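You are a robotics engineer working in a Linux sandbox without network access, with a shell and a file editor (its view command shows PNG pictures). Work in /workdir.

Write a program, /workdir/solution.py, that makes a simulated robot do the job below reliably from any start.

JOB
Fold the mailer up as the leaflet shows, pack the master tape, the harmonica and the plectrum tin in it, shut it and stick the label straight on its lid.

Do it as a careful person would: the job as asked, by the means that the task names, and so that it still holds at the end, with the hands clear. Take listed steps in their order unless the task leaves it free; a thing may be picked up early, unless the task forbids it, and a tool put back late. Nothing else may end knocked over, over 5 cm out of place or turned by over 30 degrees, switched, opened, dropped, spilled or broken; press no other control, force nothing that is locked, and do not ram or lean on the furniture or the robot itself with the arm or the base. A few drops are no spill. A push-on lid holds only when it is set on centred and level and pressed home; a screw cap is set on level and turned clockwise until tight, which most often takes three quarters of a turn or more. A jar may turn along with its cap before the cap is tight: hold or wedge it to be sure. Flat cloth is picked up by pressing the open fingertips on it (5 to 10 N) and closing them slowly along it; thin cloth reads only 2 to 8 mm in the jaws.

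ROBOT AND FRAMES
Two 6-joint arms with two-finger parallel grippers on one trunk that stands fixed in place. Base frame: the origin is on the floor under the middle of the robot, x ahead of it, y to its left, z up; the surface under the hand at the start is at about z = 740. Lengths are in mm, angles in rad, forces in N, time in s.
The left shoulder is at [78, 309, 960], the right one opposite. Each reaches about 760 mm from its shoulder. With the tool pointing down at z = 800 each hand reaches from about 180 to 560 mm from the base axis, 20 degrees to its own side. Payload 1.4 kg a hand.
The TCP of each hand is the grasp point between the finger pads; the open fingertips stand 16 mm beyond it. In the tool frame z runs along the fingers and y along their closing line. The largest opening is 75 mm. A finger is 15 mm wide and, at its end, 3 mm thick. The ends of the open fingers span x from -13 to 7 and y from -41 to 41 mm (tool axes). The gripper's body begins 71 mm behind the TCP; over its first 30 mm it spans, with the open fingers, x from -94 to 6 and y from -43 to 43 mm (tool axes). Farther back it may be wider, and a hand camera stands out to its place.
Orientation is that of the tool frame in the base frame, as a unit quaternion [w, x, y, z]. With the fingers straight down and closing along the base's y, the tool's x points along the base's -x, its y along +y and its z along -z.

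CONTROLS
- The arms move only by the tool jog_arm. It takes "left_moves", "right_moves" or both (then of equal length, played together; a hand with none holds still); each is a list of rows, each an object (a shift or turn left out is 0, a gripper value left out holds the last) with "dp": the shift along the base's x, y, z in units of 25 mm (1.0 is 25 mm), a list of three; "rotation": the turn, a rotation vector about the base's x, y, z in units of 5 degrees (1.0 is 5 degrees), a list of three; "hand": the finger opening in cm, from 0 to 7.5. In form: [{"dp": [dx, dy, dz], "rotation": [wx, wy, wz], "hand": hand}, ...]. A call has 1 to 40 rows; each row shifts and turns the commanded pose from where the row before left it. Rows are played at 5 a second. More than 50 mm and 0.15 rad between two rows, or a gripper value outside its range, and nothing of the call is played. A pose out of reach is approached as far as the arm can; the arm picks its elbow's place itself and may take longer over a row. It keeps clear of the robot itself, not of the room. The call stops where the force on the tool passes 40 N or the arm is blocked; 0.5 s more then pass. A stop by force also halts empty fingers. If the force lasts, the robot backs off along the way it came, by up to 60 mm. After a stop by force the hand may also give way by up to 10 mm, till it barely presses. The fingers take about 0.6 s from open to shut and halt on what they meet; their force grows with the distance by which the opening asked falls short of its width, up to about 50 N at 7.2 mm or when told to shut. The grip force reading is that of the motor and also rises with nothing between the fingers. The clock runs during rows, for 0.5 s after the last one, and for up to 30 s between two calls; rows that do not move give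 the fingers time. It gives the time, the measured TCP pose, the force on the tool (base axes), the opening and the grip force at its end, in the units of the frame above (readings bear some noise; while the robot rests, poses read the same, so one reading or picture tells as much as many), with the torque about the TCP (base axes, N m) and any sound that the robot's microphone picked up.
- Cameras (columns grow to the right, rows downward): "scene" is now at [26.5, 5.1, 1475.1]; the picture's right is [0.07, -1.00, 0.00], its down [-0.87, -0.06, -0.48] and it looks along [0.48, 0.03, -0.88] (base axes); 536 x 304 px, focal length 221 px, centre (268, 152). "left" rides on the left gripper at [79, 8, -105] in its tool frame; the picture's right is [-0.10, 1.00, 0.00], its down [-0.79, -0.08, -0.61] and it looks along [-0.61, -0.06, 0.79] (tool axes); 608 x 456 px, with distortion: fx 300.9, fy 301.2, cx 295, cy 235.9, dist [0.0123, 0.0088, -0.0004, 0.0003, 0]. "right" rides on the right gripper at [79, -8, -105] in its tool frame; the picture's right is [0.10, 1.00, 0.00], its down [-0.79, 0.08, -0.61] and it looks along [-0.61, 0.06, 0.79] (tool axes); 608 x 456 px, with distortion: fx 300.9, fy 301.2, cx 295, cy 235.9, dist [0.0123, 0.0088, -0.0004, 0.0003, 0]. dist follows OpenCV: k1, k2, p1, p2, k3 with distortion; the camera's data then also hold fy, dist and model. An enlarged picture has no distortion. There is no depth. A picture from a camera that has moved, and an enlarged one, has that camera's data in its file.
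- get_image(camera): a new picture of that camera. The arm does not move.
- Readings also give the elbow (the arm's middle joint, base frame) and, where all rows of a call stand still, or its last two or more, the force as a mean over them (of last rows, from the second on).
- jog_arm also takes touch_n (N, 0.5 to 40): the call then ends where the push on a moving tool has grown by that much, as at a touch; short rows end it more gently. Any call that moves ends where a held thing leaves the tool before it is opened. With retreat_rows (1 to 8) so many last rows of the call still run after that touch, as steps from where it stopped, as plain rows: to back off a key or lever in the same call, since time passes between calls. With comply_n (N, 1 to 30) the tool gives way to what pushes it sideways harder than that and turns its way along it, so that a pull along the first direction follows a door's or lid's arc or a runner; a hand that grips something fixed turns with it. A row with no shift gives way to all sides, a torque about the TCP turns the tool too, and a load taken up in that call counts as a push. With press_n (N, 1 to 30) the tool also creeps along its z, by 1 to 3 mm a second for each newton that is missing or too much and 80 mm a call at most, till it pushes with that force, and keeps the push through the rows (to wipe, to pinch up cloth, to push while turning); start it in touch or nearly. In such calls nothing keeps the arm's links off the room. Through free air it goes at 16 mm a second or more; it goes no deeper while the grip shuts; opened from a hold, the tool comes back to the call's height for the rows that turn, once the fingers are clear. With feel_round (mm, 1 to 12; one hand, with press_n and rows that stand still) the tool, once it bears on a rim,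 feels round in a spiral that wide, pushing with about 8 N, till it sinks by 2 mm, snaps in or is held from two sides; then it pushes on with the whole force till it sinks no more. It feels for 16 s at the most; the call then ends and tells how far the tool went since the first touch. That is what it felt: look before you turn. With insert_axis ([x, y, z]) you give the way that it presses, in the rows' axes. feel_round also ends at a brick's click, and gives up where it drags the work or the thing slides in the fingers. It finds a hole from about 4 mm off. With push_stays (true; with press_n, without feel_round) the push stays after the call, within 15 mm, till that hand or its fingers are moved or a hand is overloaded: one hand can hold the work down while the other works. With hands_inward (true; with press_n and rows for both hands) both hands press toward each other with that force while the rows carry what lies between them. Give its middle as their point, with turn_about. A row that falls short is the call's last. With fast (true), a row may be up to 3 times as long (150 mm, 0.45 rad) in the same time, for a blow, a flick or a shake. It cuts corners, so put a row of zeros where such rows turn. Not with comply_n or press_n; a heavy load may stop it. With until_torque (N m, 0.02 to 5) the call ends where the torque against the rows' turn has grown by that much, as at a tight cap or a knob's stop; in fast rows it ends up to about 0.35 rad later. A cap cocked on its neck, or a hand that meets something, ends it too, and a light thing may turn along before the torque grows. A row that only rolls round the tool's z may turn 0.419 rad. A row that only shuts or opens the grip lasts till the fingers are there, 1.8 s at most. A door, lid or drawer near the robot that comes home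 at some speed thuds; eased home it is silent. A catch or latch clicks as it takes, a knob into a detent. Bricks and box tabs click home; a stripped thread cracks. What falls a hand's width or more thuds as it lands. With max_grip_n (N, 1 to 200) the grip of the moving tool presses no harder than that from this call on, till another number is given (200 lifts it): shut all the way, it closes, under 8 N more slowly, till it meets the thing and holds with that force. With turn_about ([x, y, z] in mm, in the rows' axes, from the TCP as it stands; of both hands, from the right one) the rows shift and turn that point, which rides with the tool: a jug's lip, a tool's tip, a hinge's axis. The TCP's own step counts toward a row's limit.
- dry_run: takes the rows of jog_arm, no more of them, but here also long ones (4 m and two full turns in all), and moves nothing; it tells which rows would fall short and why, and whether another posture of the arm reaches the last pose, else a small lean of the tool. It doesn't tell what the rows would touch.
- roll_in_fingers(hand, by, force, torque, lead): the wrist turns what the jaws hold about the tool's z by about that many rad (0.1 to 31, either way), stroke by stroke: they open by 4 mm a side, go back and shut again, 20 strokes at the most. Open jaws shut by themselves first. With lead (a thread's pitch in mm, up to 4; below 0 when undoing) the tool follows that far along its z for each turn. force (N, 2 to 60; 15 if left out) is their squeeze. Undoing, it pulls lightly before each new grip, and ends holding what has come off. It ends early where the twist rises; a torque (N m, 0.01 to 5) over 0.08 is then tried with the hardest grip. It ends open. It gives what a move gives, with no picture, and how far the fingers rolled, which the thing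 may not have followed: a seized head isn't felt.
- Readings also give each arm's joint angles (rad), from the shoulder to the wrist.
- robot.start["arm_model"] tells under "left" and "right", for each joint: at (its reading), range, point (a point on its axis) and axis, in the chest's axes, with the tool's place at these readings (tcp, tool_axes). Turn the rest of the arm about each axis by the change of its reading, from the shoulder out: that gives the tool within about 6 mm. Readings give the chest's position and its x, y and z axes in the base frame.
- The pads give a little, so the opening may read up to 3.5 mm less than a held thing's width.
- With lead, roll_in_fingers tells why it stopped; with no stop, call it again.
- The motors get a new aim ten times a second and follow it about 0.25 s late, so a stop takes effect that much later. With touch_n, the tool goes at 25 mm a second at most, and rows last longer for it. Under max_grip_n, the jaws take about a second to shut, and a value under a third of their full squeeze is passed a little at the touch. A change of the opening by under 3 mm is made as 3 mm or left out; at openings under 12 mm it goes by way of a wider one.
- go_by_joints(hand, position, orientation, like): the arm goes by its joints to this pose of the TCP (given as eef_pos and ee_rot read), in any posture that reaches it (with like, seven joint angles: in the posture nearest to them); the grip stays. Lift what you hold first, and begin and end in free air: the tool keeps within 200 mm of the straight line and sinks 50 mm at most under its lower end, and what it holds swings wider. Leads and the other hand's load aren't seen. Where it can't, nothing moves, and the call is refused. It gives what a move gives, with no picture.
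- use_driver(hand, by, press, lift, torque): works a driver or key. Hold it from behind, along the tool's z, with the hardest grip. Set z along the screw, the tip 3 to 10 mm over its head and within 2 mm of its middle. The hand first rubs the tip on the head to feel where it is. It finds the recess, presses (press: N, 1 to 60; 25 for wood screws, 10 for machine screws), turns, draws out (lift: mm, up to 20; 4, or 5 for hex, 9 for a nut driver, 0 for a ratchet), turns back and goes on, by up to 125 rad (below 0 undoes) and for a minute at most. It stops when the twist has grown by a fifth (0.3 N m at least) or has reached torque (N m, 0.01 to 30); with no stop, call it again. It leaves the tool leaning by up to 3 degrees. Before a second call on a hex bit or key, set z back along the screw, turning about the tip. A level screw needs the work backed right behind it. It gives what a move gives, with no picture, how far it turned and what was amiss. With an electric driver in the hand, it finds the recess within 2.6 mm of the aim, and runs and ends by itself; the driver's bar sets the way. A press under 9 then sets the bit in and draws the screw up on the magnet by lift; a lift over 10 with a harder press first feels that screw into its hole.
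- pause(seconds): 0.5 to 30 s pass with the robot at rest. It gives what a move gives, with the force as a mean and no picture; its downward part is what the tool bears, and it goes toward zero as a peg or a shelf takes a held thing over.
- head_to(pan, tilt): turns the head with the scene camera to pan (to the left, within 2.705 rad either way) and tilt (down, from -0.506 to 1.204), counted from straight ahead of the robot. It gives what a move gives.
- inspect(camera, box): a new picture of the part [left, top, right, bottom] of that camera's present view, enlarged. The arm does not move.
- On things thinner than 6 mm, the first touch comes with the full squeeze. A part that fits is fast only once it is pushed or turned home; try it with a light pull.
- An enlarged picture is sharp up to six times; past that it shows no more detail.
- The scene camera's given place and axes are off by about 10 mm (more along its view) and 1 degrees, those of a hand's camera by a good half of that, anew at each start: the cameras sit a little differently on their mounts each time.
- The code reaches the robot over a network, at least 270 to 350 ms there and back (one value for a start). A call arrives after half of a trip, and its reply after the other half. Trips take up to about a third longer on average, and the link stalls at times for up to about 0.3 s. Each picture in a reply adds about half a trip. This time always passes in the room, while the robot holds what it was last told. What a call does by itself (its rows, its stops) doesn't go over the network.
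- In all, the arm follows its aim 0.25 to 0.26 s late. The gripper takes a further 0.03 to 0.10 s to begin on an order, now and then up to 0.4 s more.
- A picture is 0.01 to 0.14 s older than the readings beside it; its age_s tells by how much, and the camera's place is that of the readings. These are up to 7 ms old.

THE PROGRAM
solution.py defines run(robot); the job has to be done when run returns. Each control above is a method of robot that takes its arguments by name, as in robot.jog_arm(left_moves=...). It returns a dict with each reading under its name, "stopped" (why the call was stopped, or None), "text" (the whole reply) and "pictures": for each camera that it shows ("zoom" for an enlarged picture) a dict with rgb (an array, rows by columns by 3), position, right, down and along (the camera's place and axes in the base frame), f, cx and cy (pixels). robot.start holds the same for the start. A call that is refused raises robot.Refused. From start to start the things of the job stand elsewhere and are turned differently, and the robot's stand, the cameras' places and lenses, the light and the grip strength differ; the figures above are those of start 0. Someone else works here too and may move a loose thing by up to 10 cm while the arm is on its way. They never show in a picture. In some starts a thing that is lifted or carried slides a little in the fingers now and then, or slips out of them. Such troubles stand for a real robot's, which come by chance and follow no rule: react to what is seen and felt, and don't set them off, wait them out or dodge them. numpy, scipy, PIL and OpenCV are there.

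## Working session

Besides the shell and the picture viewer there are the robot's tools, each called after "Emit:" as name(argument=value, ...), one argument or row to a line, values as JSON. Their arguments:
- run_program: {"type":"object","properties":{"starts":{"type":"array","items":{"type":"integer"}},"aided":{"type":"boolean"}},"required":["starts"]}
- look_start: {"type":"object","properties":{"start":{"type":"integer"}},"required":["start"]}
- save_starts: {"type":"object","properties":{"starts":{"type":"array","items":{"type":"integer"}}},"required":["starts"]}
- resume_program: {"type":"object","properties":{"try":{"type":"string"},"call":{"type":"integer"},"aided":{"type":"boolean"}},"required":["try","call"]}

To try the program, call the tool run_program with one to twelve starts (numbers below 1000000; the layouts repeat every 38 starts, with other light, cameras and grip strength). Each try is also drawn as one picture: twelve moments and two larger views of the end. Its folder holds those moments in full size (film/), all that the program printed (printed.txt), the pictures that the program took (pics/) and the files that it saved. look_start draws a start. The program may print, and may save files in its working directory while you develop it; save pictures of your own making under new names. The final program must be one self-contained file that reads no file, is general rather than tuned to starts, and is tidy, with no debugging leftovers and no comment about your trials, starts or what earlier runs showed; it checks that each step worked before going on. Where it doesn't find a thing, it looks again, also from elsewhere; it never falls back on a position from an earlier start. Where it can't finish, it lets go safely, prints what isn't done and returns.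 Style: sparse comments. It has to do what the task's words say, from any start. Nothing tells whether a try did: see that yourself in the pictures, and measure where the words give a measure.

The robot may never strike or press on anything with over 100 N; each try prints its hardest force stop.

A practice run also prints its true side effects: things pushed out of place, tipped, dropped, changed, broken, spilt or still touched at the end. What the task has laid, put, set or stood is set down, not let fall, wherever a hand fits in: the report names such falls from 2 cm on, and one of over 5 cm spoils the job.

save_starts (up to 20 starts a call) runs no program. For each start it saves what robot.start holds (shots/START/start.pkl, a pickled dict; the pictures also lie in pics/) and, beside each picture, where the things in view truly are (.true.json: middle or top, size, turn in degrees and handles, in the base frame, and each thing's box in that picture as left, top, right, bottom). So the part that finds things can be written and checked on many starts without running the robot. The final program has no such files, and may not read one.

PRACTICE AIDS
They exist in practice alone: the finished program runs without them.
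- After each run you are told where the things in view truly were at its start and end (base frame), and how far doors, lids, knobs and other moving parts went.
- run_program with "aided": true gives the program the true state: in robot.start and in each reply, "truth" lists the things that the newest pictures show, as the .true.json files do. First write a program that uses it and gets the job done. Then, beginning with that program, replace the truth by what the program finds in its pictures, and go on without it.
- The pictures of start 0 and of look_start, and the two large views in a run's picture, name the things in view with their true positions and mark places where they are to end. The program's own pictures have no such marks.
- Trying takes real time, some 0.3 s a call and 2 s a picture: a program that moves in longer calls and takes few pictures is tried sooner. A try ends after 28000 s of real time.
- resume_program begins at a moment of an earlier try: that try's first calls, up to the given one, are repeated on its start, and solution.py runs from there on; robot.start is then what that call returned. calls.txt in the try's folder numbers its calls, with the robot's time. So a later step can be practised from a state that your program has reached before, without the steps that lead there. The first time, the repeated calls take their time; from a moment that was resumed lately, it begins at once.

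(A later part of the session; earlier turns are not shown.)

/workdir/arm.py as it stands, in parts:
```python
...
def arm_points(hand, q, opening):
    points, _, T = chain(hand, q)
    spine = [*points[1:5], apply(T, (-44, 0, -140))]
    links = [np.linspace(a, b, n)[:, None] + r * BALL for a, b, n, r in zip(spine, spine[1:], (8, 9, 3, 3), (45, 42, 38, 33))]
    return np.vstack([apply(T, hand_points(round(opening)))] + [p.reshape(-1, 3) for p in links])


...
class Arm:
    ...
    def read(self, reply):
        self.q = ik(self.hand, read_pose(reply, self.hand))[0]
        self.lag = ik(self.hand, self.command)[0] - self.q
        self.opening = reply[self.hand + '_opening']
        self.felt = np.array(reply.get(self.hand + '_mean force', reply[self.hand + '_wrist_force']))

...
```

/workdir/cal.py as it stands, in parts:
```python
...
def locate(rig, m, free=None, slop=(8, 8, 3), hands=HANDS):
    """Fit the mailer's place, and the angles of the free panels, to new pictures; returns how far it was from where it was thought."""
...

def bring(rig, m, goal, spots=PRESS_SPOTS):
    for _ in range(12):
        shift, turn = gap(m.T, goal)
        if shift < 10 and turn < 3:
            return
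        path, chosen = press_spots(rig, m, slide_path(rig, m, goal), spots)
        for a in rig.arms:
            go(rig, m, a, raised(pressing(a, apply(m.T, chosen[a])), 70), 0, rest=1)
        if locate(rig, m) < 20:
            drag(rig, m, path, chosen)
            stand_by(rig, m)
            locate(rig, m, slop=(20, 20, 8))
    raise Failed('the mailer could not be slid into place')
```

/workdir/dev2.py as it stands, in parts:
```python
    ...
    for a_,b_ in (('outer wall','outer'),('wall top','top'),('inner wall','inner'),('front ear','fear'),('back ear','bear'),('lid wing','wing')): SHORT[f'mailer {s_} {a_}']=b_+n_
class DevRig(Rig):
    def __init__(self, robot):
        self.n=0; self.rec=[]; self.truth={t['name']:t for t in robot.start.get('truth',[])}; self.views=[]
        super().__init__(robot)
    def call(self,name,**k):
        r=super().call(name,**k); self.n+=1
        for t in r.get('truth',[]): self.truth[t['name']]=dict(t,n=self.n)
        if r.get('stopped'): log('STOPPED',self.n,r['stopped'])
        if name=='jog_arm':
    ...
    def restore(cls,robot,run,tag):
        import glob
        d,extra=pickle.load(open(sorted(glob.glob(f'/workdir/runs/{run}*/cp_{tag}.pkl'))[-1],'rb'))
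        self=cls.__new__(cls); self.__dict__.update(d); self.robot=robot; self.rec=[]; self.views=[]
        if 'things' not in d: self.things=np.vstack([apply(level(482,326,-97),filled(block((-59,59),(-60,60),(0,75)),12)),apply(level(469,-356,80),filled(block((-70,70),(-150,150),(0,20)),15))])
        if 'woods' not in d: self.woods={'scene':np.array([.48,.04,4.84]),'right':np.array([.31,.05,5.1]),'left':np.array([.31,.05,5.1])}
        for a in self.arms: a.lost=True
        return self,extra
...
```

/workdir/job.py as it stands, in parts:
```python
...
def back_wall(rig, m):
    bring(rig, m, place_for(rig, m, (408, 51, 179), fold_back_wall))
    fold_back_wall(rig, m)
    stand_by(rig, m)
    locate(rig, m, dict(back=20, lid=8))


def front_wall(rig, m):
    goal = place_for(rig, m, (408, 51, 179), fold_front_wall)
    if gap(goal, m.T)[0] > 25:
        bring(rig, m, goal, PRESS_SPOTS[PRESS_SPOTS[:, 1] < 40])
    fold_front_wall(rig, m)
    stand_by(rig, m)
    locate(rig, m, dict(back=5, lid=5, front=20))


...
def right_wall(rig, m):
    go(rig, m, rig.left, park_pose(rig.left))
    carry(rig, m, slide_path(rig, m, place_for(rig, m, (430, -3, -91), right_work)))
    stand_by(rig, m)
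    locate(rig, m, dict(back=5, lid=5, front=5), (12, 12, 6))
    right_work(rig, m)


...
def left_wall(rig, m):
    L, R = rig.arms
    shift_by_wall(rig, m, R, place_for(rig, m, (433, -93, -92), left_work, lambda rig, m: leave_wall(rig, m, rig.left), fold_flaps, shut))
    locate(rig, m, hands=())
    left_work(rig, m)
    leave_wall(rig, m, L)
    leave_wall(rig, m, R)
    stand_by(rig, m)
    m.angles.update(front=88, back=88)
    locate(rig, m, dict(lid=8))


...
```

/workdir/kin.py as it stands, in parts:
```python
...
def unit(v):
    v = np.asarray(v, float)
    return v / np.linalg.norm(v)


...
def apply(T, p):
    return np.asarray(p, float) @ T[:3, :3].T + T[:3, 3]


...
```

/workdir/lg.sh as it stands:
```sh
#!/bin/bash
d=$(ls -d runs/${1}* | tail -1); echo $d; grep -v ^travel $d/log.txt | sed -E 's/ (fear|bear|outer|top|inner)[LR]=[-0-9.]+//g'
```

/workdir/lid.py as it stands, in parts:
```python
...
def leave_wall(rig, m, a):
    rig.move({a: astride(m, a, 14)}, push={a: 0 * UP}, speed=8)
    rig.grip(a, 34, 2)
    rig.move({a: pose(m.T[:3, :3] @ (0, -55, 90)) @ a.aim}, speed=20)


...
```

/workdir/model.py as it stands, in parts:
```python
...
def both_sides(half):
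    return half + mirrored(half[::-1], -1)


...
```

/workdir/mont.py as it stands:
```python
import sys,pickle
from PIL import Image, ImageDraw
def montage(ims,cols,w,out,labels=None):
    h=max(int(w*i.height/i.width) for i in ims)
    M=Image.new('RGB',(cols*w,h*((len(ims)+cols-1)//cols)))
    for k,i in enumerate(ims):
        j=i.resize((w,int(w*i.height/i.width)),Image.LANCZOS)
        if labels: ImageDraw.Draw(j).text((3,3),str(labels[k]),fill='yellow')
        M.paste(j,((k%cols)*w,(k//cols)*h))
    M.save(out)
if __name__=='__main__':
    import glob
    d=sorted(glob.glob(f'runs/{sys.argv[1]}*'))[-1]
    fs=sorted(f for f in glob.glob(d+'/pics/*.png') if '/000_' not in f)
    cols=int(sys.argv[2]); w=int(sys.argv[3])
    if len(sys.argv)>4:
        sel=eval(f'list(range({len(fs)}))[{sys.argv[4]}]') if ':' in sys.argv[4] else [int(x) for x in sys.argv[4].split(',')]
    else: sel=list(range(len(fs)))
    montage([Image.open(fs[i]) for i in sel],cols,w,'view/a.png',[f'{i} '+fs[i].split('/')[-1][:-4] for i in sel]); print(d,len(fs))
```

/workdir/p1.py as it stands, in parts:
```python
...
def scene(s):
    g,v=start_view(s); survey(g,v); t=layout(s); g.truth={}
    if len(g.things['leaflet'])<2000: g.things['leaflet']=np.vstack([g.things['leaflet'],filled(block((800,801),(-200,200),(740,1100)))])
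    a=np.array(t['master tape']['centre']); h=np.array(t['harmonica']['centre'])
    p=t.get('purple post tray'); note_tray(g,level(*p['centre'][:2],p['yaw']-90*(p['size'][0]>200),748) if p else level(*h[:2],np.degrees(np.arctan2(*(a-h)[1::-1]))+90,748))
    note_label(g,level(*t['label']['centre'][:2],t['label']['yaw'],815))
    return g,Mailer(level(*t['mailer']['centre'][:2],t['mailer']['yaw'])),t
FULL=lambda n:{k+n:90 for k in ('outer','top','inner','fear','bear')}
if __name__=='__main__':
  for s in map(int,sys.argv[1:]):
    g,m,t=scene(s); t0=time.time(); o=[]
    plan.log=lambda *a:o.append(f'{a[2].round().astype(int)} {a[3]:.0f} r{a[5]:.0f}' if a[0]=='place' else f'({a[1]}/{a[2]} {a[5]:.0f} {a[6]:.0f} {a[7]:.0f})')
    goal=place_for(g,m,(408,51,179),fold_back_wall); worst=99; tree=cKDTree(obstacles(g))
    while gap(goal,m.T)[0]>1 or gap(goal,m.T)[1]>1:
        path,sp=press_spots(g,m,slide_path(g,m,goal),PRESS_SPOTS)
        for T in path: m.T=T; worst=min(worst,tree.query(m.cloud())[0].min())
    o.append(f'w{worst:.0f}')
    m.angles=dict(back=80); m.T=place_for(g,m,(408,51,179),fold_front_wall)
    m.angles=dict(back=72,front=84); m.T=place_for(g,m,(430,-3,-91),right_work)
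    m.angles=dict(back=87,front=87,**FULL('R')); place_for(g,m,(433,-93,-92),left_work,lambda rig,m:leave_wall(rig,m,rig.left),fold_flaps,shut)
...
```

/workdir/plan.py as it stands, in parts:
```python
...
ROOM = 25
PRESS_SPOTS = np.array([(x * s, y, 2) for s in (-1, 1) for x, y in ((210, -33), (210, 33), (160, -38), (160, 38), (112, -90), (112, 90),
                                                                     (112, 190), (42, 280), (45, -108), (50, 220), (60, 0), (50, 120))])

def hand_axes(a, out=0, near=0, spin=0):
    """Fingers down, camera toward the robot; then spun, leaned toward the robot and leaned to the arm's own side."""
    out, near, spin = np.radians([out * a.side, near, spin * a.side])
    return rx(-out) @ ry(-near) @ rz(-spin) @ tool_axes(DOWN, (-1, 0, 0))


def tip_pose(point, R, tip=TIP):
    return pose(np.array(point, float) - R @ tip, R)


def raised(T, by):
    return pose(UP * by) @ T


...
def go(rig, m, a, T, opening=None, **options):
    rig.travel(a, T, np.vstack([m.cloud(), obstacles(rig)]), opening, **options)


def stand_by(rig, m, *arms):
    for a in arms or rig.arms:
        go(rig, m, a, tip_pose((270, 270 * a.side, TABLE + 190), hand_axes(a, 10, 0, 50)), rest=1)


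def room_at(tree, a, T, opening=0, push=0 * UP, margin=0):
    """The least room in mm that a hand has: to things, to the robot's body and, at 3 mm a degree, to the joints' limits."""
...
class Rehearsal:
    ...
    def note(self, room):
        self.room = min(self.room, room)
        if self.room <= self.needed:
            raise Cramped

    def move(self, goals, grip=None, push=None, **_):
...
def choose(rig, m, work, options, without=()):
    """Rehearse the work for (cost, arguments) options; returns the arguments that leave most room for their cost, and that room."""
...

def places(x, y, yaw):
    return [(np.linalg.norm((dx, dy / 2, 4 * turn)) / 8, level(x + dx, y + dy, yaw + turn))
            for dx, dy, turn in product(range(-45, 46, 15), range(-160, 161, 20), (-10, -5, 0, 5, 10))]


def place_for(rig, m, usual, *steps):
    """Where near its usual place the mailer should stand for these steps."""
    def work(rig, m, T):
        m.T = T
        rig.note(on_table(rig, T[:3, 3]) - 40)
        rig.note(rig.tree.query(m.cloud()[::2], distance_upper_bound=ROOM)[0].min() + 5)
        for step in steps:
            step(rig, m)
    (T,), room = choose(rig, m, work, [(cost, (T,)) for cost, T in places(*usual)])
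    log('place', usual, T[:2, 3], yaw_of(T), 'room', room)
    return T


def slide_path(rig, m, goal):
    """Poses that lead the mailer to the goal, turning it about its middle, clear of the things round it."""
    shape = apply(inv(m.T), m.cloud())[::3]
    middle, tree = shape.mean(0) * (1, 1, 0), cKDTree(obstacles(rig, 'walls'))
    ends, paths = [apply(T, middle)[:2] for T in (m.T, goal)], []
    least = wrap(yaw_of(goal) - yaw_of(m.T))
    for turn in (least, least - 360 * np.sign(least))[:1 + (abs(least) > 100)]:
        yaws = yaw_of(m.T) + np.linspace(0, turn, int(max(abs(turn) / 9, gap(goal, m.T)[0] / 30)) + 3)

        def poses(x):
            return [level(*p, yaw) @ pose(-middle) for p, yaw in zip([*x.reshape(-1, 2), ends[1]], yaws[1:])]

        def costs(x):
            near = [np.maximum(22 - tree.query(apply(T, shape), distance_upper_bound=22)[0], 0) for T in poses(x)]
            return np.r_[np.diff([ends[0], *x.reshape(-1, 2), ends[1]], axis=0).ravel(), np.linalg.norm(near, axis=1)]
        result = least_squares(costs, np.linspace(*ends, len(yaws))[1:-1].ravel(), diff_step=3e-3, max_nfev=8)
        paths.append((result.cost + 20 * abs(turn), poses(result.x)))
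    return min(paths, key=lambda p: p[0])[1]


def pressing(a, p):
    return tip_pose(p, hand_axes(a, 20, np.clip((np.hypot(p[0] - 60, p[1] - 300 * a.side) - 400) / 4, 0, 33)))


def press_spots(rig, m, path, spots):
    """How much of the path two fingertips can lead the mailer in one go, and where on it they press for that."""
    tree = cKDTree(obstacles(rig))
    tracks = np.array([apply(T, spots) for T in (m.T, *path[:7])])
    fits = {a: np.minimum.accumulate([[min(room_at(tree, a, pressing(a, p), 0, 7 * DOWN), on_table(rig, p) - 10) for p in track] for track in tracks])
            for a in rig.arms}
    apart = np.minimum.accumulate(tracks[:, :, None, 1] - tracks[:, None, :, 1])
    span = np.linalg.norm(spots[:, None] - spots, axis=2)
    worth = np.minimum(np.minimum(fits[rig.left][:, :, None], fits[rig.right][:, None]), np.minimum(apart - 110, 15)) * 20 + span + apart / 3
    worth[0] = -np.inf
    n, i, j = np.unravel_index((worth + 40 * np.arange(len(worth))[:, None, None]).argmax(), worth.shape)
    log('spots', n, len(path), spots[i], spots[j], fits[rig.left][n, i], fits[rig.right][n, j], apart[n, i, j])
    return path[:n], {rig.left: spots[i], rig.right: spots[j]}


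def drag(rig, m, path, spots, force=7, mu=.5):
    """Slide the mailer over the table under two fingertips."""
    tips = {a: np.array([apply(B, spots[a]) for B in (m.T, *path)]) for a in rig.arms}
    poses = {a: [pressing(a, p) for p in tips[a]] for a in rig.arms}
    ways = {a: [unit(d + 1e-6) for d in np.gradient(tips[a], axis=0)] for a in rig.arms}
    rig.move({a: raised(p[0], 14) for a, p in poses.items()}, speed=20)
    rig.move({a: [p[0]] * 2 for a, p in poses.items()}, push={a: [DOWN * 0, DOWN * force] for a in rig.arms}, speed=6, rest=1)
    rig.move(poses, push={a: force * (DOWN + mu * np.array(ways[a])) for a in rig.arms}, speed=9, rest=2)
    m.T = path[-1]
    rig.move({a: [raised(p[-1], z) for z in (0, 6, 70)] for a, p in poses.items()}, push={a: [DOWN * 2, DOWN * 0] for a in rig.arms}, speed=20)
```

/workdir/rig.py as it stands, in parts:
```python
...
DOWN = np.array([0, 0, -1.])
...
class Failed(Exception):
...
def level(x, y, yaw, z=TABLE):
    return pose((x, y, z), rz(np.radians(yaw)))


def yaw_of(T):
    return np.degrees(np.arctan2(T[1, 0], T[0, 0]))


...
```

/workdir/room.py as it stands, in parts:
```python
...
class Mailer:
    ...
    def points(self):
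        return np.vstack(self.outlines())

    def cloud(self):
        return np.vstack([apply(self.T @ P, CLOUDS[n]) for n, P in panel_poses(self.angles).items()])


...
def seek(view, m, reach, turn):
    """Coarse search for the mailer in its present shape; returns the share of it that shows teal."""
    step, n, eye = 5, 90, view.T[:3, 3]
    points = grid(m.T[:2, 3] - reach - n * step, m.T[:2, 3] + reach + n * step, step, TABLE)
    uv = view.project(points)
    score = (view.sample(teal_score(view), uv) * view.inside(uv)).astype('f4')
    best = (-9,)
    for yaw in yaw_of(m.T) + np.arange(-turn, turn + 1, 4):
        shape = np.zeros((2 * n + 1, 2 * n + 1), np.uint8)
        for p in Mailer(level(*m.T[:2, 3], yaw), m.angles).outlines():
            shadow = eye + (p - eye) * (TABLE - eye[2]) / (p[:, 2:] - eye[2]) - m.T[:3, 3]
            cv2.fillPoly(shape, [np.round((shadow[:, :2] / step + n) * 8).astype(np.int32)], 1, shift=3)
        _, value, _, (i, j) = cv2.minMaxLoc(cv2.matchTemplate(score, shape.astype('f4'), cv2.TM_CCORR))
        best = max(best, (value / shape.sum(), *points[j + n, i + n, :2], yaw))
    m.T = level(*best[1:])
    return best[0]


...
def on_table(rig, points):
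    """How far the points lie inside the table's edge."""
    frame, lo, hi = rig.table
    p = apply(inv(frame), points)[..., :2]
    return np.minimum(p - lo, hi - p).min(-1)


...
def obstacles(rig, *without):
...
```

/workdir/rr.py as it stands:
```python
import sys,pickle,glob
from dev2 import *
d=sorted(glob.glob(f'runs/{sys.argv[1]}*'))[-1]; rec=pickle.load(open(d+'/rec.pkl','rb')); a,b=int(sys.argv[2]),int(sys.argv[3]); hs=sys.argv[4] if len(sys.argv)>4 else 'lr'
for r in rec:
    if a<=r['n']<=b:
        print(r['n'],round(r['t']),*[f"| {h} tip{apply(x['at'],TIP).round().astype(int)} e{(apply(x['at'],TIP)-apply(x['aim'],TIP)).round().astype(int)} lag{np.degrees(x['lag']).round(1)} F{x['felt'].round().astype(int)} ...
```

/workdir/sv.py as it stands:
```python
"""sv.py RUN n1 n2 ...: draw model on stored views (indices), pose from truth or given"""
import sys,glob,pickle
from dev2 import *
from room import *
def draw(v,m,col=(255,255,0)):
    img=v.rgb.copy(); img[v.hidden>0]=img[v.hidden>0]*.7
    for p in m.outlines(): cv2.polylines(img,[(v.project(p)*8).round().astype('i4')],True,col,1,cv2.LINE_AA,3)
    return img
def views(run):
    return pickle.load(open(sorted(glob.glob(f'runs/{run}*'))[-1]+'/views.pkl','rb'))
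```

```bash
cd /workdir; cat > ed.py <<'EOF'
def sub(f,a,b,n=1):
    s=open(f).read(); assert s.count(a)>=1,(f,a); open(f,'w').write(s.replace(a,b) if n==0 else s.replace(a,b,n))
def cut(f,a,b,new):
    s=open(f).read(); i=s.index(a); j=len(s) if b is None else s.index(b,i+1); open(f,'w').write(s[:i]+new+s[j:])
EOF
python3 - <<'EOF'
from ed import *
sub('sv.py',"sorted(glob.glob(f'runs/{run}*'))[-1]","rundir(run)")
sub('dev2.py',"sorted(glob.glob(f'/workdir/runs/{run}*/cp_{tag}.pkl'))[-1]","rundir(run)+f'/cp_{tag}.pkl'")
sub('dev2.py',"class DevRig","""def rundir(run):
    import glob
    return f'/workdir/runs/{run}' if os.path.isdir(f'/workdir/runs/{run}') else sorted(glob.glob(f'/workdir/runs/{run}*'))[-1]
class DevRig""")
sub('rr.py',"sorted(glob.glob(f'runs/{sys.argv[1]}*'))[-1]","rundir(sys.argv[1])")
sub('mont.py',"d=sorted(glob.glob(f'runs/{sys.argv[1]}*'))[-1]","import os; d='runs/'+sys.argv[1]; d=d if os.path.isdir(d) else sorted(glob.glob(d+'*'))[-1]")
sub('lg.sh','d=$(ls -d runs/${1}* | tail -1)','d=runs/$1; [ -n "$1" -a -d $d ] || d=$(ls -d runs/${1}* | tail -1)')
cut('dev2.py',"        if 'things' not in d","        for a in self.arms: a.lost","")
EOF
cat > r1.py <<'EOF'
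from p1 import *
g,m,t=scene(0); tree=cKDTree(np.array([[9e3,0,0]]))
def pressing(a,p,lean=42,r0=380,r1=560,d0=55):
    x,y=p[0]-60,p[1]-300*a.side
    heading=np.arctan2(y,x)-a.side*np.radians(np.interp(np.hypot(x,y),(r0,r1),(d0,0)))
    return tip_pose(p,rz(np.clip(heading*a.side,-np.pi/2,0.3)*a.side+a.side*np.pi/2)@hand_axes(a,lean))
for args in ((42,380,560,55),(42,300,500,70),(42,200,500,90)):
  print(args); print('    ',*[f'{y:4d}' for y in range(350,-301,-50)])
  for x in range(750,170,-40):
    print(f'{x:4d}',*[f'{max(-9,min(99,room_at(tree,g.left,pressing(g.left,(x,y,742),*args),0,11*DOWN,-70))):4.0f}' for y in range(350,-301,-50)])
EOF
python3 r1.py
```

```text
(42, 380, 560, 55)
      350  300  250  200  150  100   50    0  -50 -100 -150 -200 -250 -300
 750   77   82   77   59   -2   -9   -9   -9   -9   -9   -9   -9   -9   -9
 710   95   95   95   95   94   94   62   -9   -9   -9   -9   -9   -9   -9
 670   96   96   96   95   95   95   95   94   28   -9   -9   -9   -9   -9
 630   97   97   97   96   96   96   95   95   94   62   -9   -9   -9   -9
 590   99   99   99   99   99   97   96   96   95   94   66   -9   -9   -9
 550   99   99   99   99   99   99   99   97   96   95   94   47   -9   -9
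 510   99   99   99   99   99   99   99   99   97   96   95   94   -7   -9
 470   99   99   99   99   99   99   99   99   99   97   96   95   92   -9
 430   99   99   99   99   99   99   99   99   99   99   96   95   95   10
 390   87   92   99   99   99   99   99   99   96   85   75   78   81   85
 350   48   54   63   76   89   99   99   96   79   62   48   43   46   50
 310   10   16   28   43   58   64   60   57   55   44   25    9   12   15
 270   -9   -9   -6   12   28   24   20   18   16   15    4   -9   -9   -9
 230   -9   -9   -9   -9   -9   -9   -9   -9   -9   -9   -9   -9   -9   -9
 190   -9   -9   -9   -9   -9   -9   -9   -9   -9   -9   -9   -9   -9   -9
(42, 300, 500, 70)
      350  300  250  200  150  100   50    0  -50 -100 -150 -200 -250 -300
 750   77   82   77   59   -2   -9   -9   -9   -9   -9   -9   -9   -9   -9
 710   95   95   95   95   94   94   62   -9   -9   -9   -9   -9   -9   -9
 670   96   96   96   95   95   95   95   94   28   -9   -9   -9   -9   -9
 630   97   97   97   96   96   96   95   95   94   62   -9   -9   -9   -9
 590   98   98   98   98   97   97   96   96   95   94   66   -9   -9   -9
 550   99   99   99   99   99   98   97   97   96   95   94   47   -9   -9
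 510   99   99   99   99   99   99   98   98   97   96   95   94   -7   -9
 470   99   99   99   99   99   99   99   99   98   97   96   95   92   -9
 430   99   99   99   99   99   99   99   99   99   97   96   95   95   10
 390   89   97   99   99   99   99   94   84   74   72   75   78   81   85
 350   61   74   91   99   99   94   81   65   50   38   40   43   46   50
 310   21   37   56   70   67   64   60   54   32   14    5    9   12   15
 270   -9   -1   23   32   28   24   20   18   16   -6   -9   -9   -9   -9
 230   -9   -9   -8   -6   -9   -9   -9   -9   -9   -9   -9   -9   -9   -9
 190   -9   -9   -9   -9   -9   -9   -9   -9   -9   -9   -9   -9   -9   -9
(42, 200, 500, 90)
      350  300  250  200  150  100   50    0  -50 -100 -150 -200 -250 -300
 750   77   82   77   59   -2   -9   -9   -9   -9   -9   -9   -9   -9   -9
 710   95   95   95   95   94   94   62   -9   -9   -9   -9   -9   -9   -9
 670   96   96   96   95   95   95   95   94   28   -9   -9   -9   -9   -9
 630   97   97   97   96   96   96   95   95   94   62   -9   -9   -9   -9
 590   98   98   98   98   97   97   96   96   95   94   66   -9   -9   -9
 550   99   99   99   99   99   98   97   97   96   95   94   47   -9   -9
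 510   99   99   99   99   99   99   98   98   97   96   95   94   -7   -9
 470   99   99   99   99   99   99   99   99   98   97   96   95   92   -9
 430   99   99   99   99   99   99   99   99   99   97   96   95   95   10
 390   85   88   93   96   97   93   87   80   73   72   75   78   81   85
 350   53   63   74   81   83   78   69   58   47   38   40   43   46   50
 310   26   46   64   70   67   64   58   42   26   12    5    9   12   15
 270    3   32   35   32   28   24   20   18    9   -9   -9   -9   -9   -9
 230   -9   -1   -3   -6   -9   -9   -9   -9   -9   -9   -9   -9   -9   -9
 190   -9   -9   -9   -9   -9   -9   -9   -9   -9   -9   -9   -9   -9   -9
```

```bash
cd /workdir; python3 - <<'EOF'
from ed import *
cut('plan.py',"PRESS_SPOTS =","\n\n\ndef hand_axes","""PRESS_SPOTS = np.array([(x, y, 2) for x, y in both_sides([(190, 0), (135, 0), (85, -85), (85, 85), (80, 185), (30, 255), (35, -85), (35, 160), (50, 0)])])""")
cut('plan.py',"def place_for","def slide_path",'''def place_for(rig, m, options, *steps):
    """Where the mailer should stand for these steps, and the room that it leaves there."""
    def work(rig, m, T):
        m.T = T
        rig.note(on_table(rig, T[:3, 3]) - 40)
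        rig.note(rig.tree.query(m.cloud()[::2], distance_upper_bound=ROOM)[0].min() + 5)
        for step in steps:
            step(rig, m)
    (T,), room = choose(rig, m, work, [(cost, (T,)) for cost, T in options])
    log('place', len(options), T[:2, 3], yaw_of(T), 'room', room)
    return T, room


''')
cut('plan.py',"def pressing",None,'''def pressing(a, p):
    """The shut fingers lean so that the edge of one pad lies on the card."""
    x, y = p[0] - 60, p[1] * a.side - 300
    heading = np.clip(np.degrees(np.arctan2(y, x)) - np.interp(np.hypot(x, y), (200, 500), (90, 0)), -90, 15)
    return tip_pose(p, rot(UP, (heading + 90) * a.side) @ hand_axes(a, 42))


def press_spots(rig, m, path):
    """How much of the path two fingertips can lead the flat blank in one go, and where on it they press for that."""
    tree = cKDTree(obstacles(rig))
    tracks = np.array([apply(T, PRESS_SPOTS) for T in (m.T, *path[:6])])
    fits = [np.minimum.accumulate([[min(room_at(tree, a, pressing(a, p), 0, 11 * DOWN), on_table(rig, p) - 10) for p in track] for track in tracks])
            for a in rig.arms]
    apart = np.minimum.accumulate(tracks[:, :, None, 1] - tracks[:, None, :, 1])
    worth = np.minimum(np.minimum(fits[0][:, :, None], fits[1][:, None]), 15) * 20 + np.linalg.norm(PRESS_SPOTS[:, None] - PRESS_SPOTS, axis=2)
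    worth = (worth + apart.clip(None, 250) / 3 + 40 * np.arange(len(worth))[:, None, None])[1:]
    for n, i, j in zip(*np.unravel_index(np.argsort(-worth, None), worth.shape)):
        if apart[n + 1, i, j] > 40 and all(hand_gap(rig, *map(pressing, rig.arms, track[[i, j]])) > 45 for track in tracks[:n + 2]):
            log('spots', n + 1, len(path), PRESS_SPOTS[i], PRESS_SPOTS[j], fits[0][n + 1, i], fits[1][n + 1, j], apart[n + 1, i, j])
            return path[:n + 1], dict(zip(rig.arms, PRESS_SPOTS[[i, j]]))
    raise Failed('the hands found no room on the blank')


def hand_gap(rig, *poses):
    left, right = (arm_points(a.hand, ik(a.hand, T)[0], 0) for a, T in zip(rig.arms, poses))
    return cKDTree(left).query(right, distance_upper_bound=60)[0].min()


def drag(rig, m, path, spots, force=11, mu=.5):
    """Slide the mailer over the table under the fingertips."""
    tips = {a: np.array([apply(B, p) for B in (m.T, *path)]) for a, p in spots.items()}
    poses = {a: [pressing(a, p) for p in tips[a]] for a in spots}
    ways = {a: [unit(d + 1e-6) for d in np.gradient(tips[a], axis=0)] for a in spots}
    rig.move({a: raised(p[0], 14) for a, p in poses.items()}, speed=20)
    rig.move({a: [p[0]] * 2 for a, p in poses.items()}, push={a: [DOWN * 0, DOWN * force] for a in spots}, speed=6, rest=1)
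    rig.move(poses, push={a: force * (DOWN + mu * np.array(ways[a])) for a in spots}, speed=11, rest=2)
    m.T = path[-1]
    rig.move({a: [raised(p[-1], z) for z in (0, 6, 70)] for a, p in poses.items()}, push={a: [DOWN * 2, DOWN * 0] for a in spots}, speed=20)
''')
cut('cal.py',"def bring(",None,'''def slide(rig, m, path, spots):
    for a, p in spots.items():
        go(rig, m, a, raised(pressing(a, apply(m.T, p)), 70), 0, rest=1)
    if locate(rig, m) < 20:
        drag(rig, m, path, spots)
        stand_by(rig, m, *spots)
        locate(rig, m, slop=(20, 20, 8))


def slide_blank(rig, m, goal):
    slide(rig, m, *press_spots(rig, m, slide_path(rig, m, goal)))


def slide_by_floor(rig, m, goal):
    slide(rig, m, slide_path(rig, m, goal)[:6], {rig.left: np.array([0, 0, 2.])})


def bring(rig, m, mover, options, *steps):
    """Move the mailer until there is room round it for these steps."""
    goal, best = place_for(rig, m, options, *steps)
    for _ in range(12):
        shift, turn = gap(m.T, goal)
        if shift < 50 and turn < 9 and (shift < 8 and turn < 3 or place_for(rig, m, [(0, m.T)], *steps)[1] > min(best, 22) - 5):
            return
        mover(rig, m, goal)
    raise Failed('the mailer could not be slid into place')
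''')
sub('room.py',"best = max(best, (value / shape.sum(), *points[j + n, i + n, :2], yaw))\n    m.T = level(*best[1:])\n    return best[0]",
 "best = max(best, (value, value / shape.sum(), *points[j + n, i + n, :2], yaw))\n    m.T = level(*best[2:])\n    return best[1]")
sub('room.py',"    best = (-9,)\n    for yaw in yaw_of(m.T)","    best = (-np.inf,)\n    for yaw in yaw_of(m.T)")
sub('job.py',"bring(rig, m, place_for(rig, m, (408, 51, 179), fold_back_wall))","bring(rig, m, slide_blank, places(408, 51, 179), fold_back_wall, fold_front_wall)")
sub('job.py',"""    goal = place_for(rig, m, (408, 51, 179), fold_front_wall)
    if gap(goal, m.T)[0] > 25:
        bring(rig, m, goal, PRESS_SPOTS[PRESS_SPOTS[:, 1] < 40])
""","""    bring(rig, m, slide_by_floor, places(*m.T[:2, 3], yaw_of(m.T), (0,)), fold_front_wall)
""")
sub('plan.py',"def places(x, y, yaw):","def places(x, y, yaw, turns=(-10, -5, 0, 5, 10)):")
sub('plan.py',"range(-160, 161, 20), (-10, -5, 0, 5, 10))]","range(-160, 161, 20), turns)]")
sub('job.py',"place_for(rig, m, (430, -3, -91), right_work)","place_for(rig, m, places(430, -3, -91), right_work)[0]")
sub('job.py',"place_for(rig, m, (433, -93, -92), left_work, lambda rig, m: leave_wall(rig, m, rig.left), fold_flaps, shut)","place_for(rig, m, places(433, -93, -92), left_work, lambda rig, m: leave_wall(rig, m, rig.left), fold_flaps, shut)[0]")
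cut('p1.py',"if __name__",None,'''if __name__=='__main__':
  for s in map(int,sys.argv[1:]):
    g,m,t=scene(s); t0=time.time(); o=[]
    plan.log=lambda *a:o.append(f'{a[2].round().astype(int)} {a[3]:.0f} r{a[5]:.0f}' if a[0]=='place' else f'({a[1]}/{a[2]} {a[5]:.0f} {a[6]:.0f} {a[7]:.0f})')
    goal,_=place_for(g,m,places(408,51,179),fold_back_wall,fold_front_wall); worst=99; tree=cKDTree(obstacles(g))
    while gap(goal,m.T)[0]>1 or gap(goal,m.T)[1]>1:
        path,sp=press_spots(g,m,slide_path(g,m,goal))
        for T in path: m.T=T; worst=min(worst,tree.query(m.cloud())[0].min())
    o.append(f'w{worst:.0f}')
    print(s,' | '.join(o),'%.0fs'%(time.time()-t0),flush=True)
''')
EOF
(python3 p1.py $(seq 0 2 37) > o1.txt 2>&1 &  python3 p1.py $(seq 1 2 37) > o2.txt 2>&1; wait); sort -n o1.txt o2.txt
```

```text
Still running in the background as job /tmp/bash_jobs.1000/79b0373843c7 (pid 8558).
```

```bash
cd /workdir; sort -n o1.txt o2.txt; ps aux | grep p1.py | head
```

```text
0 [408  71] 179 r2 | (6/8 61 95 61) | (3/3 96 19 180) | w10 5s
1 [393  91] -171 r25 | (6/7 17 23 265) | (2/2 96 50 196) | w32 2s
2 [378 111] -171 r16 | (6/7 96 20 239) | (2/2 98 24 225) | w22 9s
3 [423  51] -176 r8 | (6/8 62 96 222) | (2/3 83 98 287) | (2/3 87 104 319) | (2/3 86 120 327) | (3/3 78 98 256) | w2 3s
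4 [408  51] 179 r0 | (6/14 23 22 285) | (6/8 25 76 151) | (3/3 96 32 80) | w1 11s
5 [408  51] 179 r23 | (6/17 22 13 271) | (6/11 97 22 164) | (6/6 24 17 331) | w19 4s
6 [393  51] 169 r19 | (6/13 19 96 169) | (6/7 97 46 69) | (2/2 128 34 234) | w15 7s
7 [393  -9] 179 r7 | (6/7 15 53 112) | (6/6 61 94 63) | w1 5s
8 [378  71] -171 r24 | (5/19 15 18 156) | (6/14 20 21 156) | (3/9 16 96 217) | (6/6 19 11 316) | w11 11s
9 [408  51] 179 r25 | (6/12 55 94 71) | (5/7 83 16 248) | (3/3 25 77 267) | w24 1s
10 [408 -49] 174 r25 | (6/19 23 88 214) | (6/14 13 24 293) | (6/8 24 58 251) | (3/3 97 19 274) | w31 9s
11 [408  51] 179 r1 | (3/3 96 18 180) | w2 2s
12 [423  31] 169 r25 | (6/10 25 19 267) | (5/5 99 18 231) | w13 2s
13 [408  11] 179 r3 | (4/18 95 48 66) | (6/14 21 23 53) | (4/9 29 21 94) | (5/5 16 18 128) | w14 12s
14 [408  -9] -176 r6 | (4/10 59 94 161) | (3/7 79 18 219) | (2/7 27 18 233) | (5/6 79 23 184) | (3/5 70 23 247) | (5/7 97 18 205) | (5/7 23 14 257) | (5/7 22 20 257) | (5/7 97 18 203) | (5/7 98 45 203) | (5/7 99 43 203) | (5/7 98 46 203) | (5/7 98 40 203) | (5/7 98 40 203) | (5/7 97 16 203) | (5/7 97 16 203) | (5/7 97 18 203) | (5/7 67 20 258) | (5/7 97 19 203) | (5/7 99 25 203) | (5/7 98 25 203) | (5/7 98 46 203) | (5/7 99 36 203) | (5/7 98 24 203) | (5/7 98 24 203) | (5/7 99 47 203) | (5/7 99 45 203) | (5/7 99 33 203) | (5/7 98 35 203) | (5/7 98 47 203) | (5/7 99 43 203) | (5/7 98 46 203) | (5/7 98 45 203) | (5/7 99 19 203) | (6/7 17 12 281) | (6/6 18 94 66) | w1 26s
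15 [408  -9] 169 r25 | (6/17 27 78 180) | (6/11 50 17 143) | (6/6 24 53 243) | w13 9s
16 [363  51] -171 r17 | (5/10 18 94 67) | (6/6 39 97 93) | w18 7s
agent     8591  0.0  0.0   4320  2628 ?        S    19:18   0:00 grep p1.py
```

```bash
cd /workdir; pkill -f p1.py; cat > p2.py <<'EOF'
from p1 import *
for s in map(int,sys.argv[1:]):
    g,m,t=scene(s); t0=time.time(); o=[]
    plan.log=lambda *a:o.append(f'{a[2].round().astype(int)} {a[3]:.0f} r{a[5]:.0f}')
    place_for(g,m,places(408,51,179),fold_back_wall); m.angles=dict(back=84); place_for(g,m,places(408,51,179),fold_front_wall)
    m.angles={}; place_for(g,m,places(408,51,179),fold_back_wall,fold_front_wall)
    print(s,' | '.join(o),'label',g.label[:2,3].round(),'tray',g.tray[:2,3].round(),round(yaw_of(g.tray)),'%.0fs'%(time.time()-t0),flush=True)
EOF
(timeout 400 python3 p2.py $(seq 0 2 37) > o1.txt 2>&1 &  timeout 400 python3 p2.py $(seq 1 2 37) > o2.txt 2>&1; wait); sort -n o1.txt o2.txt
```

```text
0 [363 111] 179 r25 | [408  31] 179 r25 | [408  71] 179 r2 label [466. 350.] tray [ 470. -309.] -78 6s
1 [408 111] 179 r25 | [408  31] 179 r25 | [393  91] -171 r25 label [532. 345.] tray [ 500. -378.] -116 3s
2 [423 131] 179 r25 | [408  51] 179 r25 | [378 111] -171 r16 label [425. 464.] tray [ 406. -293.] 80 11s
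3 [438 191] -176 r25 | [408  51] 179 r25 | [423  51] -176 r8 label [421. 443.] tray [ 335. -283.] -173 3s
4 [408 171] 179 r25 | [408  51] 179 r25 | [408  51] 179 r0 label [546. 451.] tray [ 451. -343.] 14 10s
5 [408  51] 179 r23 | [408  51] 179 r25 | [408  51] 179 r23 label [523. 390.] tray [ 525. -387.] -22 0s
6 [408 111] 179 r25 | [408  51] 179 r25 | [393  51] 169 r19 label [417. 378.] tray [ 376. -398.] 127 6s
7 [408 211] 179 r25 | [408  51] 179 r25 | [393  -9] 179 r7 label [471. 458.] tray [ 425. -230.] 88 7s
8 [408  71] 179 r25 | [393  11] 179 r24 | [378  71] -171 r24 label [527. 312.] tray [ 512. -434.] 49 6s
9 [408  51] 179 r25 | [408  51] 179 r25 | [408  51] 179 r25 label [417. 382.] tray [ 484. -398.] -100 0s
10 [408  11] 179 r25 | [408 -49] 174 r25 | [408 -49] 174 r25 label [478. 258.] tray [ 520. -468.] -71 8s
11 [438  71] -176 r13 | [408  -9] 179 r25 | [408  51] 179 r1 label [439. 303.] tray [ 440. -333.] -103 4s
12 [423 111] 179 r25 | [423  51] 179 r25 | [423  31] 169 r25 label [593. 406.] tray [ 625. -304.] 100 1s
13 [423  51] 179 r23 | [408 -29] 179 r25 | [408  11] 179 r3 label [425. 289.] tray [ 445. -386.] 86 7s
14 [363 211] -176 r25 | [408  51] 179 r25 | [408  -9] -176 r6 label [389. 487.] tray [ 353. -252.] 111 7s
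15 [408  31] 179 r25 | [408 -29] 179 r25 | [408  -9] 169 r25 label [469. 290.] tray [ 490. -444.] 87 6s
16 [408  51] 179 r20 | [408 -29] 179 r25 | [363  51] -171 r17 label [485. 303.] tray [ 457. -365.] -88 7s
17 [408 151] -171 r25 | [408  51] 179 r25 | [408  51] 179 r1 label [484. 392.] tray [ 477. -280.] -101 7s
18 [423  91] -171 r9 | [408  11] 179 r25 | [408  51] 179 r1 label [436. 317.] tray [ 429. -301.] -103 4s
19 [408 151] -176 r25 | [408  51] 179 r25 | [408  51] 179 r1 label [380. 438.] tray [ 391. -271.] -117 9s
20 [408  51] 179 r25 | [408  51] 179 r25 | [408  51] 179 r25 label [537. 346.] tray [ 518. -390.] 120 0s
21 [378  91] 179 r25 | [408  11] 179 r24 | [408  51] 179 r3 label [439. 334.] tray [ 463. -353.] 80 6s
22 [408  51] 179 r25 | [408  51] 179 r25 | [408  51] 179 r25 label [579. 369.] tray [ 630. -381.] 117 0s
23 [363  51] 179 r25 | [408 -29] 174 r25 | [408  51] 179 r2 label [474. 277.] tray [ 484. -391.] -96 7s
24 [408  71] 179 r24 | [408  31] 179 r25 | [393  51] 169 r20 label [469. 353.] tray [ 436. -361.] -78 6s
25 [393  11] 179 r25 | [378 -49] -176 r25 | [378  -9] -171 r20 label [519. 221.] tray [ 532. -411.] -83 9s
26 [408 111] 179 r25 | [408  51] 179 r25 | [378  91] -171 r23 label [536. 427.] tray [ 523. -311.] -80 7s
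27 [408  91] 179 r23 | [408  11] 179 r25 | [393  31] 169 r14 label [374. 335.] tray [ 384. -383.] -68 6s
28 [423 171] -176 r25 | [408  51] 179 r25 | [408  51] -176 r7 label [437. 448.] tray [ 325. -242.] -158 3s
29 [423  31] -176 r25 | [393 -29] 174 r25 | [363  31] -171 r13 label [482. 281.] tray [ 485. -427.] 66 7s
30 [393  91] 174 r5 | [408  11] 179 r25 | [408  51] 179 r1 label [396. 359.] tray [ 381. -309.] 112 4s
31 [438 191] -176 r25 | [408  51] 179 r25 | [408  51] 179 r1 label [470. 446.] tray [ 453. -294.] 42 6s
32 [408  -9] 179 r25 | [408 -69] 174 r25 | [363  -9] -171 r16 label [486. 245.] tray [ 440. -458.] -111 10s
33 [423  -9] -176 r24 | [408 -69] 174 r25 | [393 -49] 169 r20 label [473. 244.] tray [ 523. -491.] 60 10s
34 [393 171] 179 r25 | [408  51] 179 r25 | [393  51] 174 r7 label [539. 405.] tray [ 493. -330.] -170 7s
35 [408  11] 179 r25 | [408 -69] 179 r25 | [393 -49] 169 r20 label [439. 264.] tray [ 444. -458.] 108 10s
36 [408 111] 179 r25 | [408  51] 179 r25 | [393  91] -171 r25 label [539. 443.] tray [ 450. -328.] -88 3s
37 [408  51] 179 r25 | [408 -29] 179 r25 | [378  11] -176 r25 label [519. 290.] tray [ 497. -451.] -91 5s
```

```bash
cd /workdir; python3 - <<'EOF'
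from ed import *
sub('plan.py',"""            near = [np.maximum(22 - tree.query(apply(T, shape), distance_upper_bound=22)[0], 0) for T in poses(x)]
            return np.r_[np.diff([ends[0], *x.reshape(-1, 2), ends[1]], axis=0).ravel(), np.linalg.norm(near, axis=1)]""",
"""            near = [np.maximum(25 - tree.query(apply(T, shape), distance_upper_bound=25)[0], 0) for T in poses(x)]
            return np.r_[np.diff([ends[0], *x.reshape(-1, 2), ends[1]], axis=0).ravel(), np.linalg.norm(near, 4, axis=1)]""")
sub('plan.py',"""            return path[:n + 1], dict(zip(rig.arms, PRESS_SPOTS[[i, j]]))""","""            return path[n], {a: [pressing(a, p) for p in tracks[:n + 2, k]] for a, k in zip(rig.arms, (i, j))}""")
sub('plan.py','''    """How much of the path two fingertips can lead the flat blank in one go, and where on it they press for that."""''','''    """How far along the path two fingertips can lead the flat blank in one go, and their poses on the way."""''')
cut('plan.py',"def drag(",None,'''def drag(rig, poses, force=11, mu=.5):
    """Press the fingertips on the card and slide it over the table."""
    ways = {a: [unit(d + 1e-6) for d in np.gradient([apply(T, TIP) for T in p], axis=0)] for a, p in poses.items()}
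    rig.move({a: raised(p[0], 14) for a, p in poses.items()}, speed=20)
    rig.move({a: [p[0]] * 2 for a, p in poses.items()}, push={a: [DOWN * 0, DOWN * force] for a in poses}, speed=6, rest=1)
    rig.move(poses, push={a: force * (DOWN + mu * np.array(ways[a])) for a in poses}, speed=11, rest=2)
    rig.move({a: [raised(p[-1], z) for z in (0, 6, 70)] for a, p in poses.items()}, push={a: [DOWN * 2, DOWN * 0] for a in poses}, speed=20)
''')
cut('cal.py',"def slide(rig","def bring(",'''def slide(rig, m, end, poses):
    for a, p in poses.items():
        go(rig, m, a, raised(p[0], 70), 0, rest=1)
    if locate(rig, m) < 20:
        drag(rig, poses)
        m.T = end
        stand_by(rig, m, *poses)
        locate(rig, m, slop=(20, 20, 8))


def slide_blank(rig, m, goal):
    slide(rig, m, *press_spots(rig, m, slide_path(rig, m, goal)))


def slide_by_floor(rig, m, goal):
    path = [m.T, *slide_path(rig, m, goal)[:7]]
    touch = inv(m.T) @ tip_pose(apply(m.T, (0, -5, 2)), hand_axes(rig.left, 42))
    slide(rig, m, path[-1], {rig.left: [T @ touch for T in path]})


''')
sub('job.py',"places(408, 51, 179), fold_back_wall, fold_front_wall)","places(408, 71, 179), fold_back_wall)")
sub('job.py',"places(*m.T[:2, 3], yaw_of(m.T), (0,)), fold_front_wall)","places(408, 31, 179), fold_front_wall)")
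sub('plan.py',"def places(x, y, yaw, turns=(-10, -5, 0, 5, 10)):","def places(x, y, yaw):")
sub('plan.py',"range(-160, 161, 20), turns)]","range(-160, 161, 20), (-10, -5, 0, 5, 10))]")
cut('p1.py',"if __name__",None,'''if __name__=='__main__':
  for s in map(int,sys.argv[1:]):
    g,m,t=scene(s); t0=time.time(); o=[]
    plan.log=lambda *a:o.append(f'{a[2].round().astype(int)} {a[3]:.0f} r{a[5]:.0f}' if a[0]=='place' else f'({a[1]}/{a[2]} {a[5]:.0f} {a[6]:.0f} {a[7]:.0f})')
    goal,_=place_for(g,m,places(408,71,179),fold_back_wall); worst=99; tree=cKDTree(obstacles(g))
    for _ in range(9):
        if gap(goal,m.T)[0]<1 and gap(goal,m.T)[1]<1: break
        path=slide_path(g,m,goal); end,poses=press_spots(g,m,path)
        for T in path[:len(poses[g.left])-1]: m.T=T; worst=min(worst,tree.query(m.cloud())[0].min())
    o.append(f'w{worst:.0f}')
    print(s,' | '.join(o),'%.0fs'%(time.time()-t0),flush=True)
''')
EOF
(timeout 400 python3 p1.py $(seq 0 2 37) > o1.txt 2>&1 &  timeout 400 python3 p1.py $(seq 1 2 37) > o2.txt 2>&1; wait); sort -n o1.txt o2.txt
```

```text
0 [408 111] 179 r22 | (6/8 61 95 61) | (3/3 22 98 226) | w22 1s
1 [408 111] 179 r25 | (6/6 13 13 275) | w38 1s
2 [423 131] 179 r25 | (6/8 96 11 240) | (3/3 137 24 267) | w32 1s
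3 [438 191] -176 r25 | (5/8 24 96 160) | (4/4 20 15 203) | w16 1s
4 [408 171] 179 r25 | (6/14 127 24 237) | (6/8 96 23 274) | (3/3 134 35 267) | w23 4s
5 [408  71] 179 r23 | (6/17 21 14 271) | (6/11 97 20 164) | (6/6 24 17 331) | w23 4s
6 [408 111] 179 r25 | (6/11 71 96 114) | (6/6 21 24 156) | w32 1s
7 [408 211] 179 r25 | (6/7 20 95 69) | (2/2 52 97 252) | w38 2s
8 [408  71] 179 r25 | (6/18 58 18 153) | (6/12 93 19 186) | (6/7 15 11 270) | (2/2 44 134 273) | w7 5s
9 [408  71] 179 r25 | (6/12 55 94 71) | (6/7 18 18 290) | (2/2 19 19 338) | w21 1s
10 [408  11] 179 r25 | (6/20 23 88 217) | (6/14 58 86 220) | (6/9 22 59 101) | (4/4 95 41 149) | w14 6s
11 [438  71] -176 r13 | (4/4 96 40 185) | w20 1s
12 [423 111] 179 r25 | (6/9 16 66 272) | (4/4 119 12 338) | w53 1s
13 [423  51] 179 r23 | (4/18 95 56 66) | (5/14 96 32 71) | (6/10 26 95 46) | (5/5 14 21 181) | w17 7s
14 [363 211] -176 r25 | (4/10 48 94 112) | (6/7 19 95 82) | (2/2 101 30 203) | w15 3s
15 [408  31] 179 r25 | (6/15 27 75 180) | (6/10 15 96 156) | (5/5 22 22 242) | w11 5s
16 [363  71] 179 r25 | (4/11 23 16 127) | (6/8 41 12 138) | (3/3 55 124 237) | w20 2s
17 [408 151] -171 r25 | (6/9 17 11 156) | (4/4 51 12 234) | w13 2s
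18 [423  91] -171 r9 | (2/3 20 98 180) | (2/2 18 15 225) | w13 2s
19 [408 151] -176 r25 | (6/17 96 20 78) | (6/11 21 94 41) | (6/6 16 12 237) | w19 4s
20 [408  71] 179 r25 | (6/8 96 67 186) | (3/3 29 107 342) | w24 1s
21 [378  91] 179 r25 | (5/10 17 95 76) | (6/6 14 12 194) | w24 1s
22 [408  71] 179 r25 | (6/14 79 98 346) | (6/9 56 23 262) | (4/4 34 32 339) | w61 1s
23 [363  51] 179 r25 | (5/11 57 16 77) | (6/7 48 11 182) | (2/2 28 125 251) | w15 2s
24 [408  71] 179 r24 | (6/8 19 11 289) | (3/3 74 15 273) | w47 1s
25 [393  11] 179 r25 | (6/15 19 23 112) | (4/9 24 19 172) | (6/6 14 10 228) | w15 5s
26 [408 111] 179 r25 | (5/12 129 17 262) | (6/8 100 82 293) | (3/3 135 35 267) | w35 1s
27 [408  91] 179 r23 | (6/8 18 94 194) | (3/3 96 71 180) | w25 1s
28 [423 171] -176 r25 | (2/15 17 99 311) | (6/13 97 14 96) | (6/8 20 96 163) | (3/3 23 98 287) | w1 8s
29 [423  31] -176 r25 | (6/13 47 95 63) | (6/8 39 18 108) | (3/3 58 98 205) | w17 5s
30 [408 111] 179 r5 | (4/13 96 21 73) | (3/10 19 96 115) | (1/7 27 18 172) | (6/6 62 98 61) | w2 7s
31 [438 191] -176 r25 | (6/7 18 94 131) | (2/2 64 14 310) | w19 3s
32 [408  -9] 179 r25 | (6/11 37 95 89) | (6/6 24 12 194) | w20 2s
33 [423  -9] -176 r24 | (6/10 18 16 106) | (5/5 33 97 123) | w12 2s
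34 [393 171] 179 r25 | (6/19 23 12 258) | (6/13 22 84 187) | (6/8 23 20 241) | (3/3 59 25 272) | w14 6s
35 [408  11] 179 r25 | (6/18 18 41 152) | (5/12 95 15 123) | (6/8 13 21 133) | (2/3 19 16 304) | (2/2 96 22 251) | w19 5s
36 [408 111] 179 r25 | (6/15 75 80 284) | (6/10 98 97 290) | (5/5 128 35 267) | w44 2s
37 [408  51] 179 r25 | (6/12 62 94 109) | (6/7 26 94 237) | (2/2 56 123 332) | w20 1s
```

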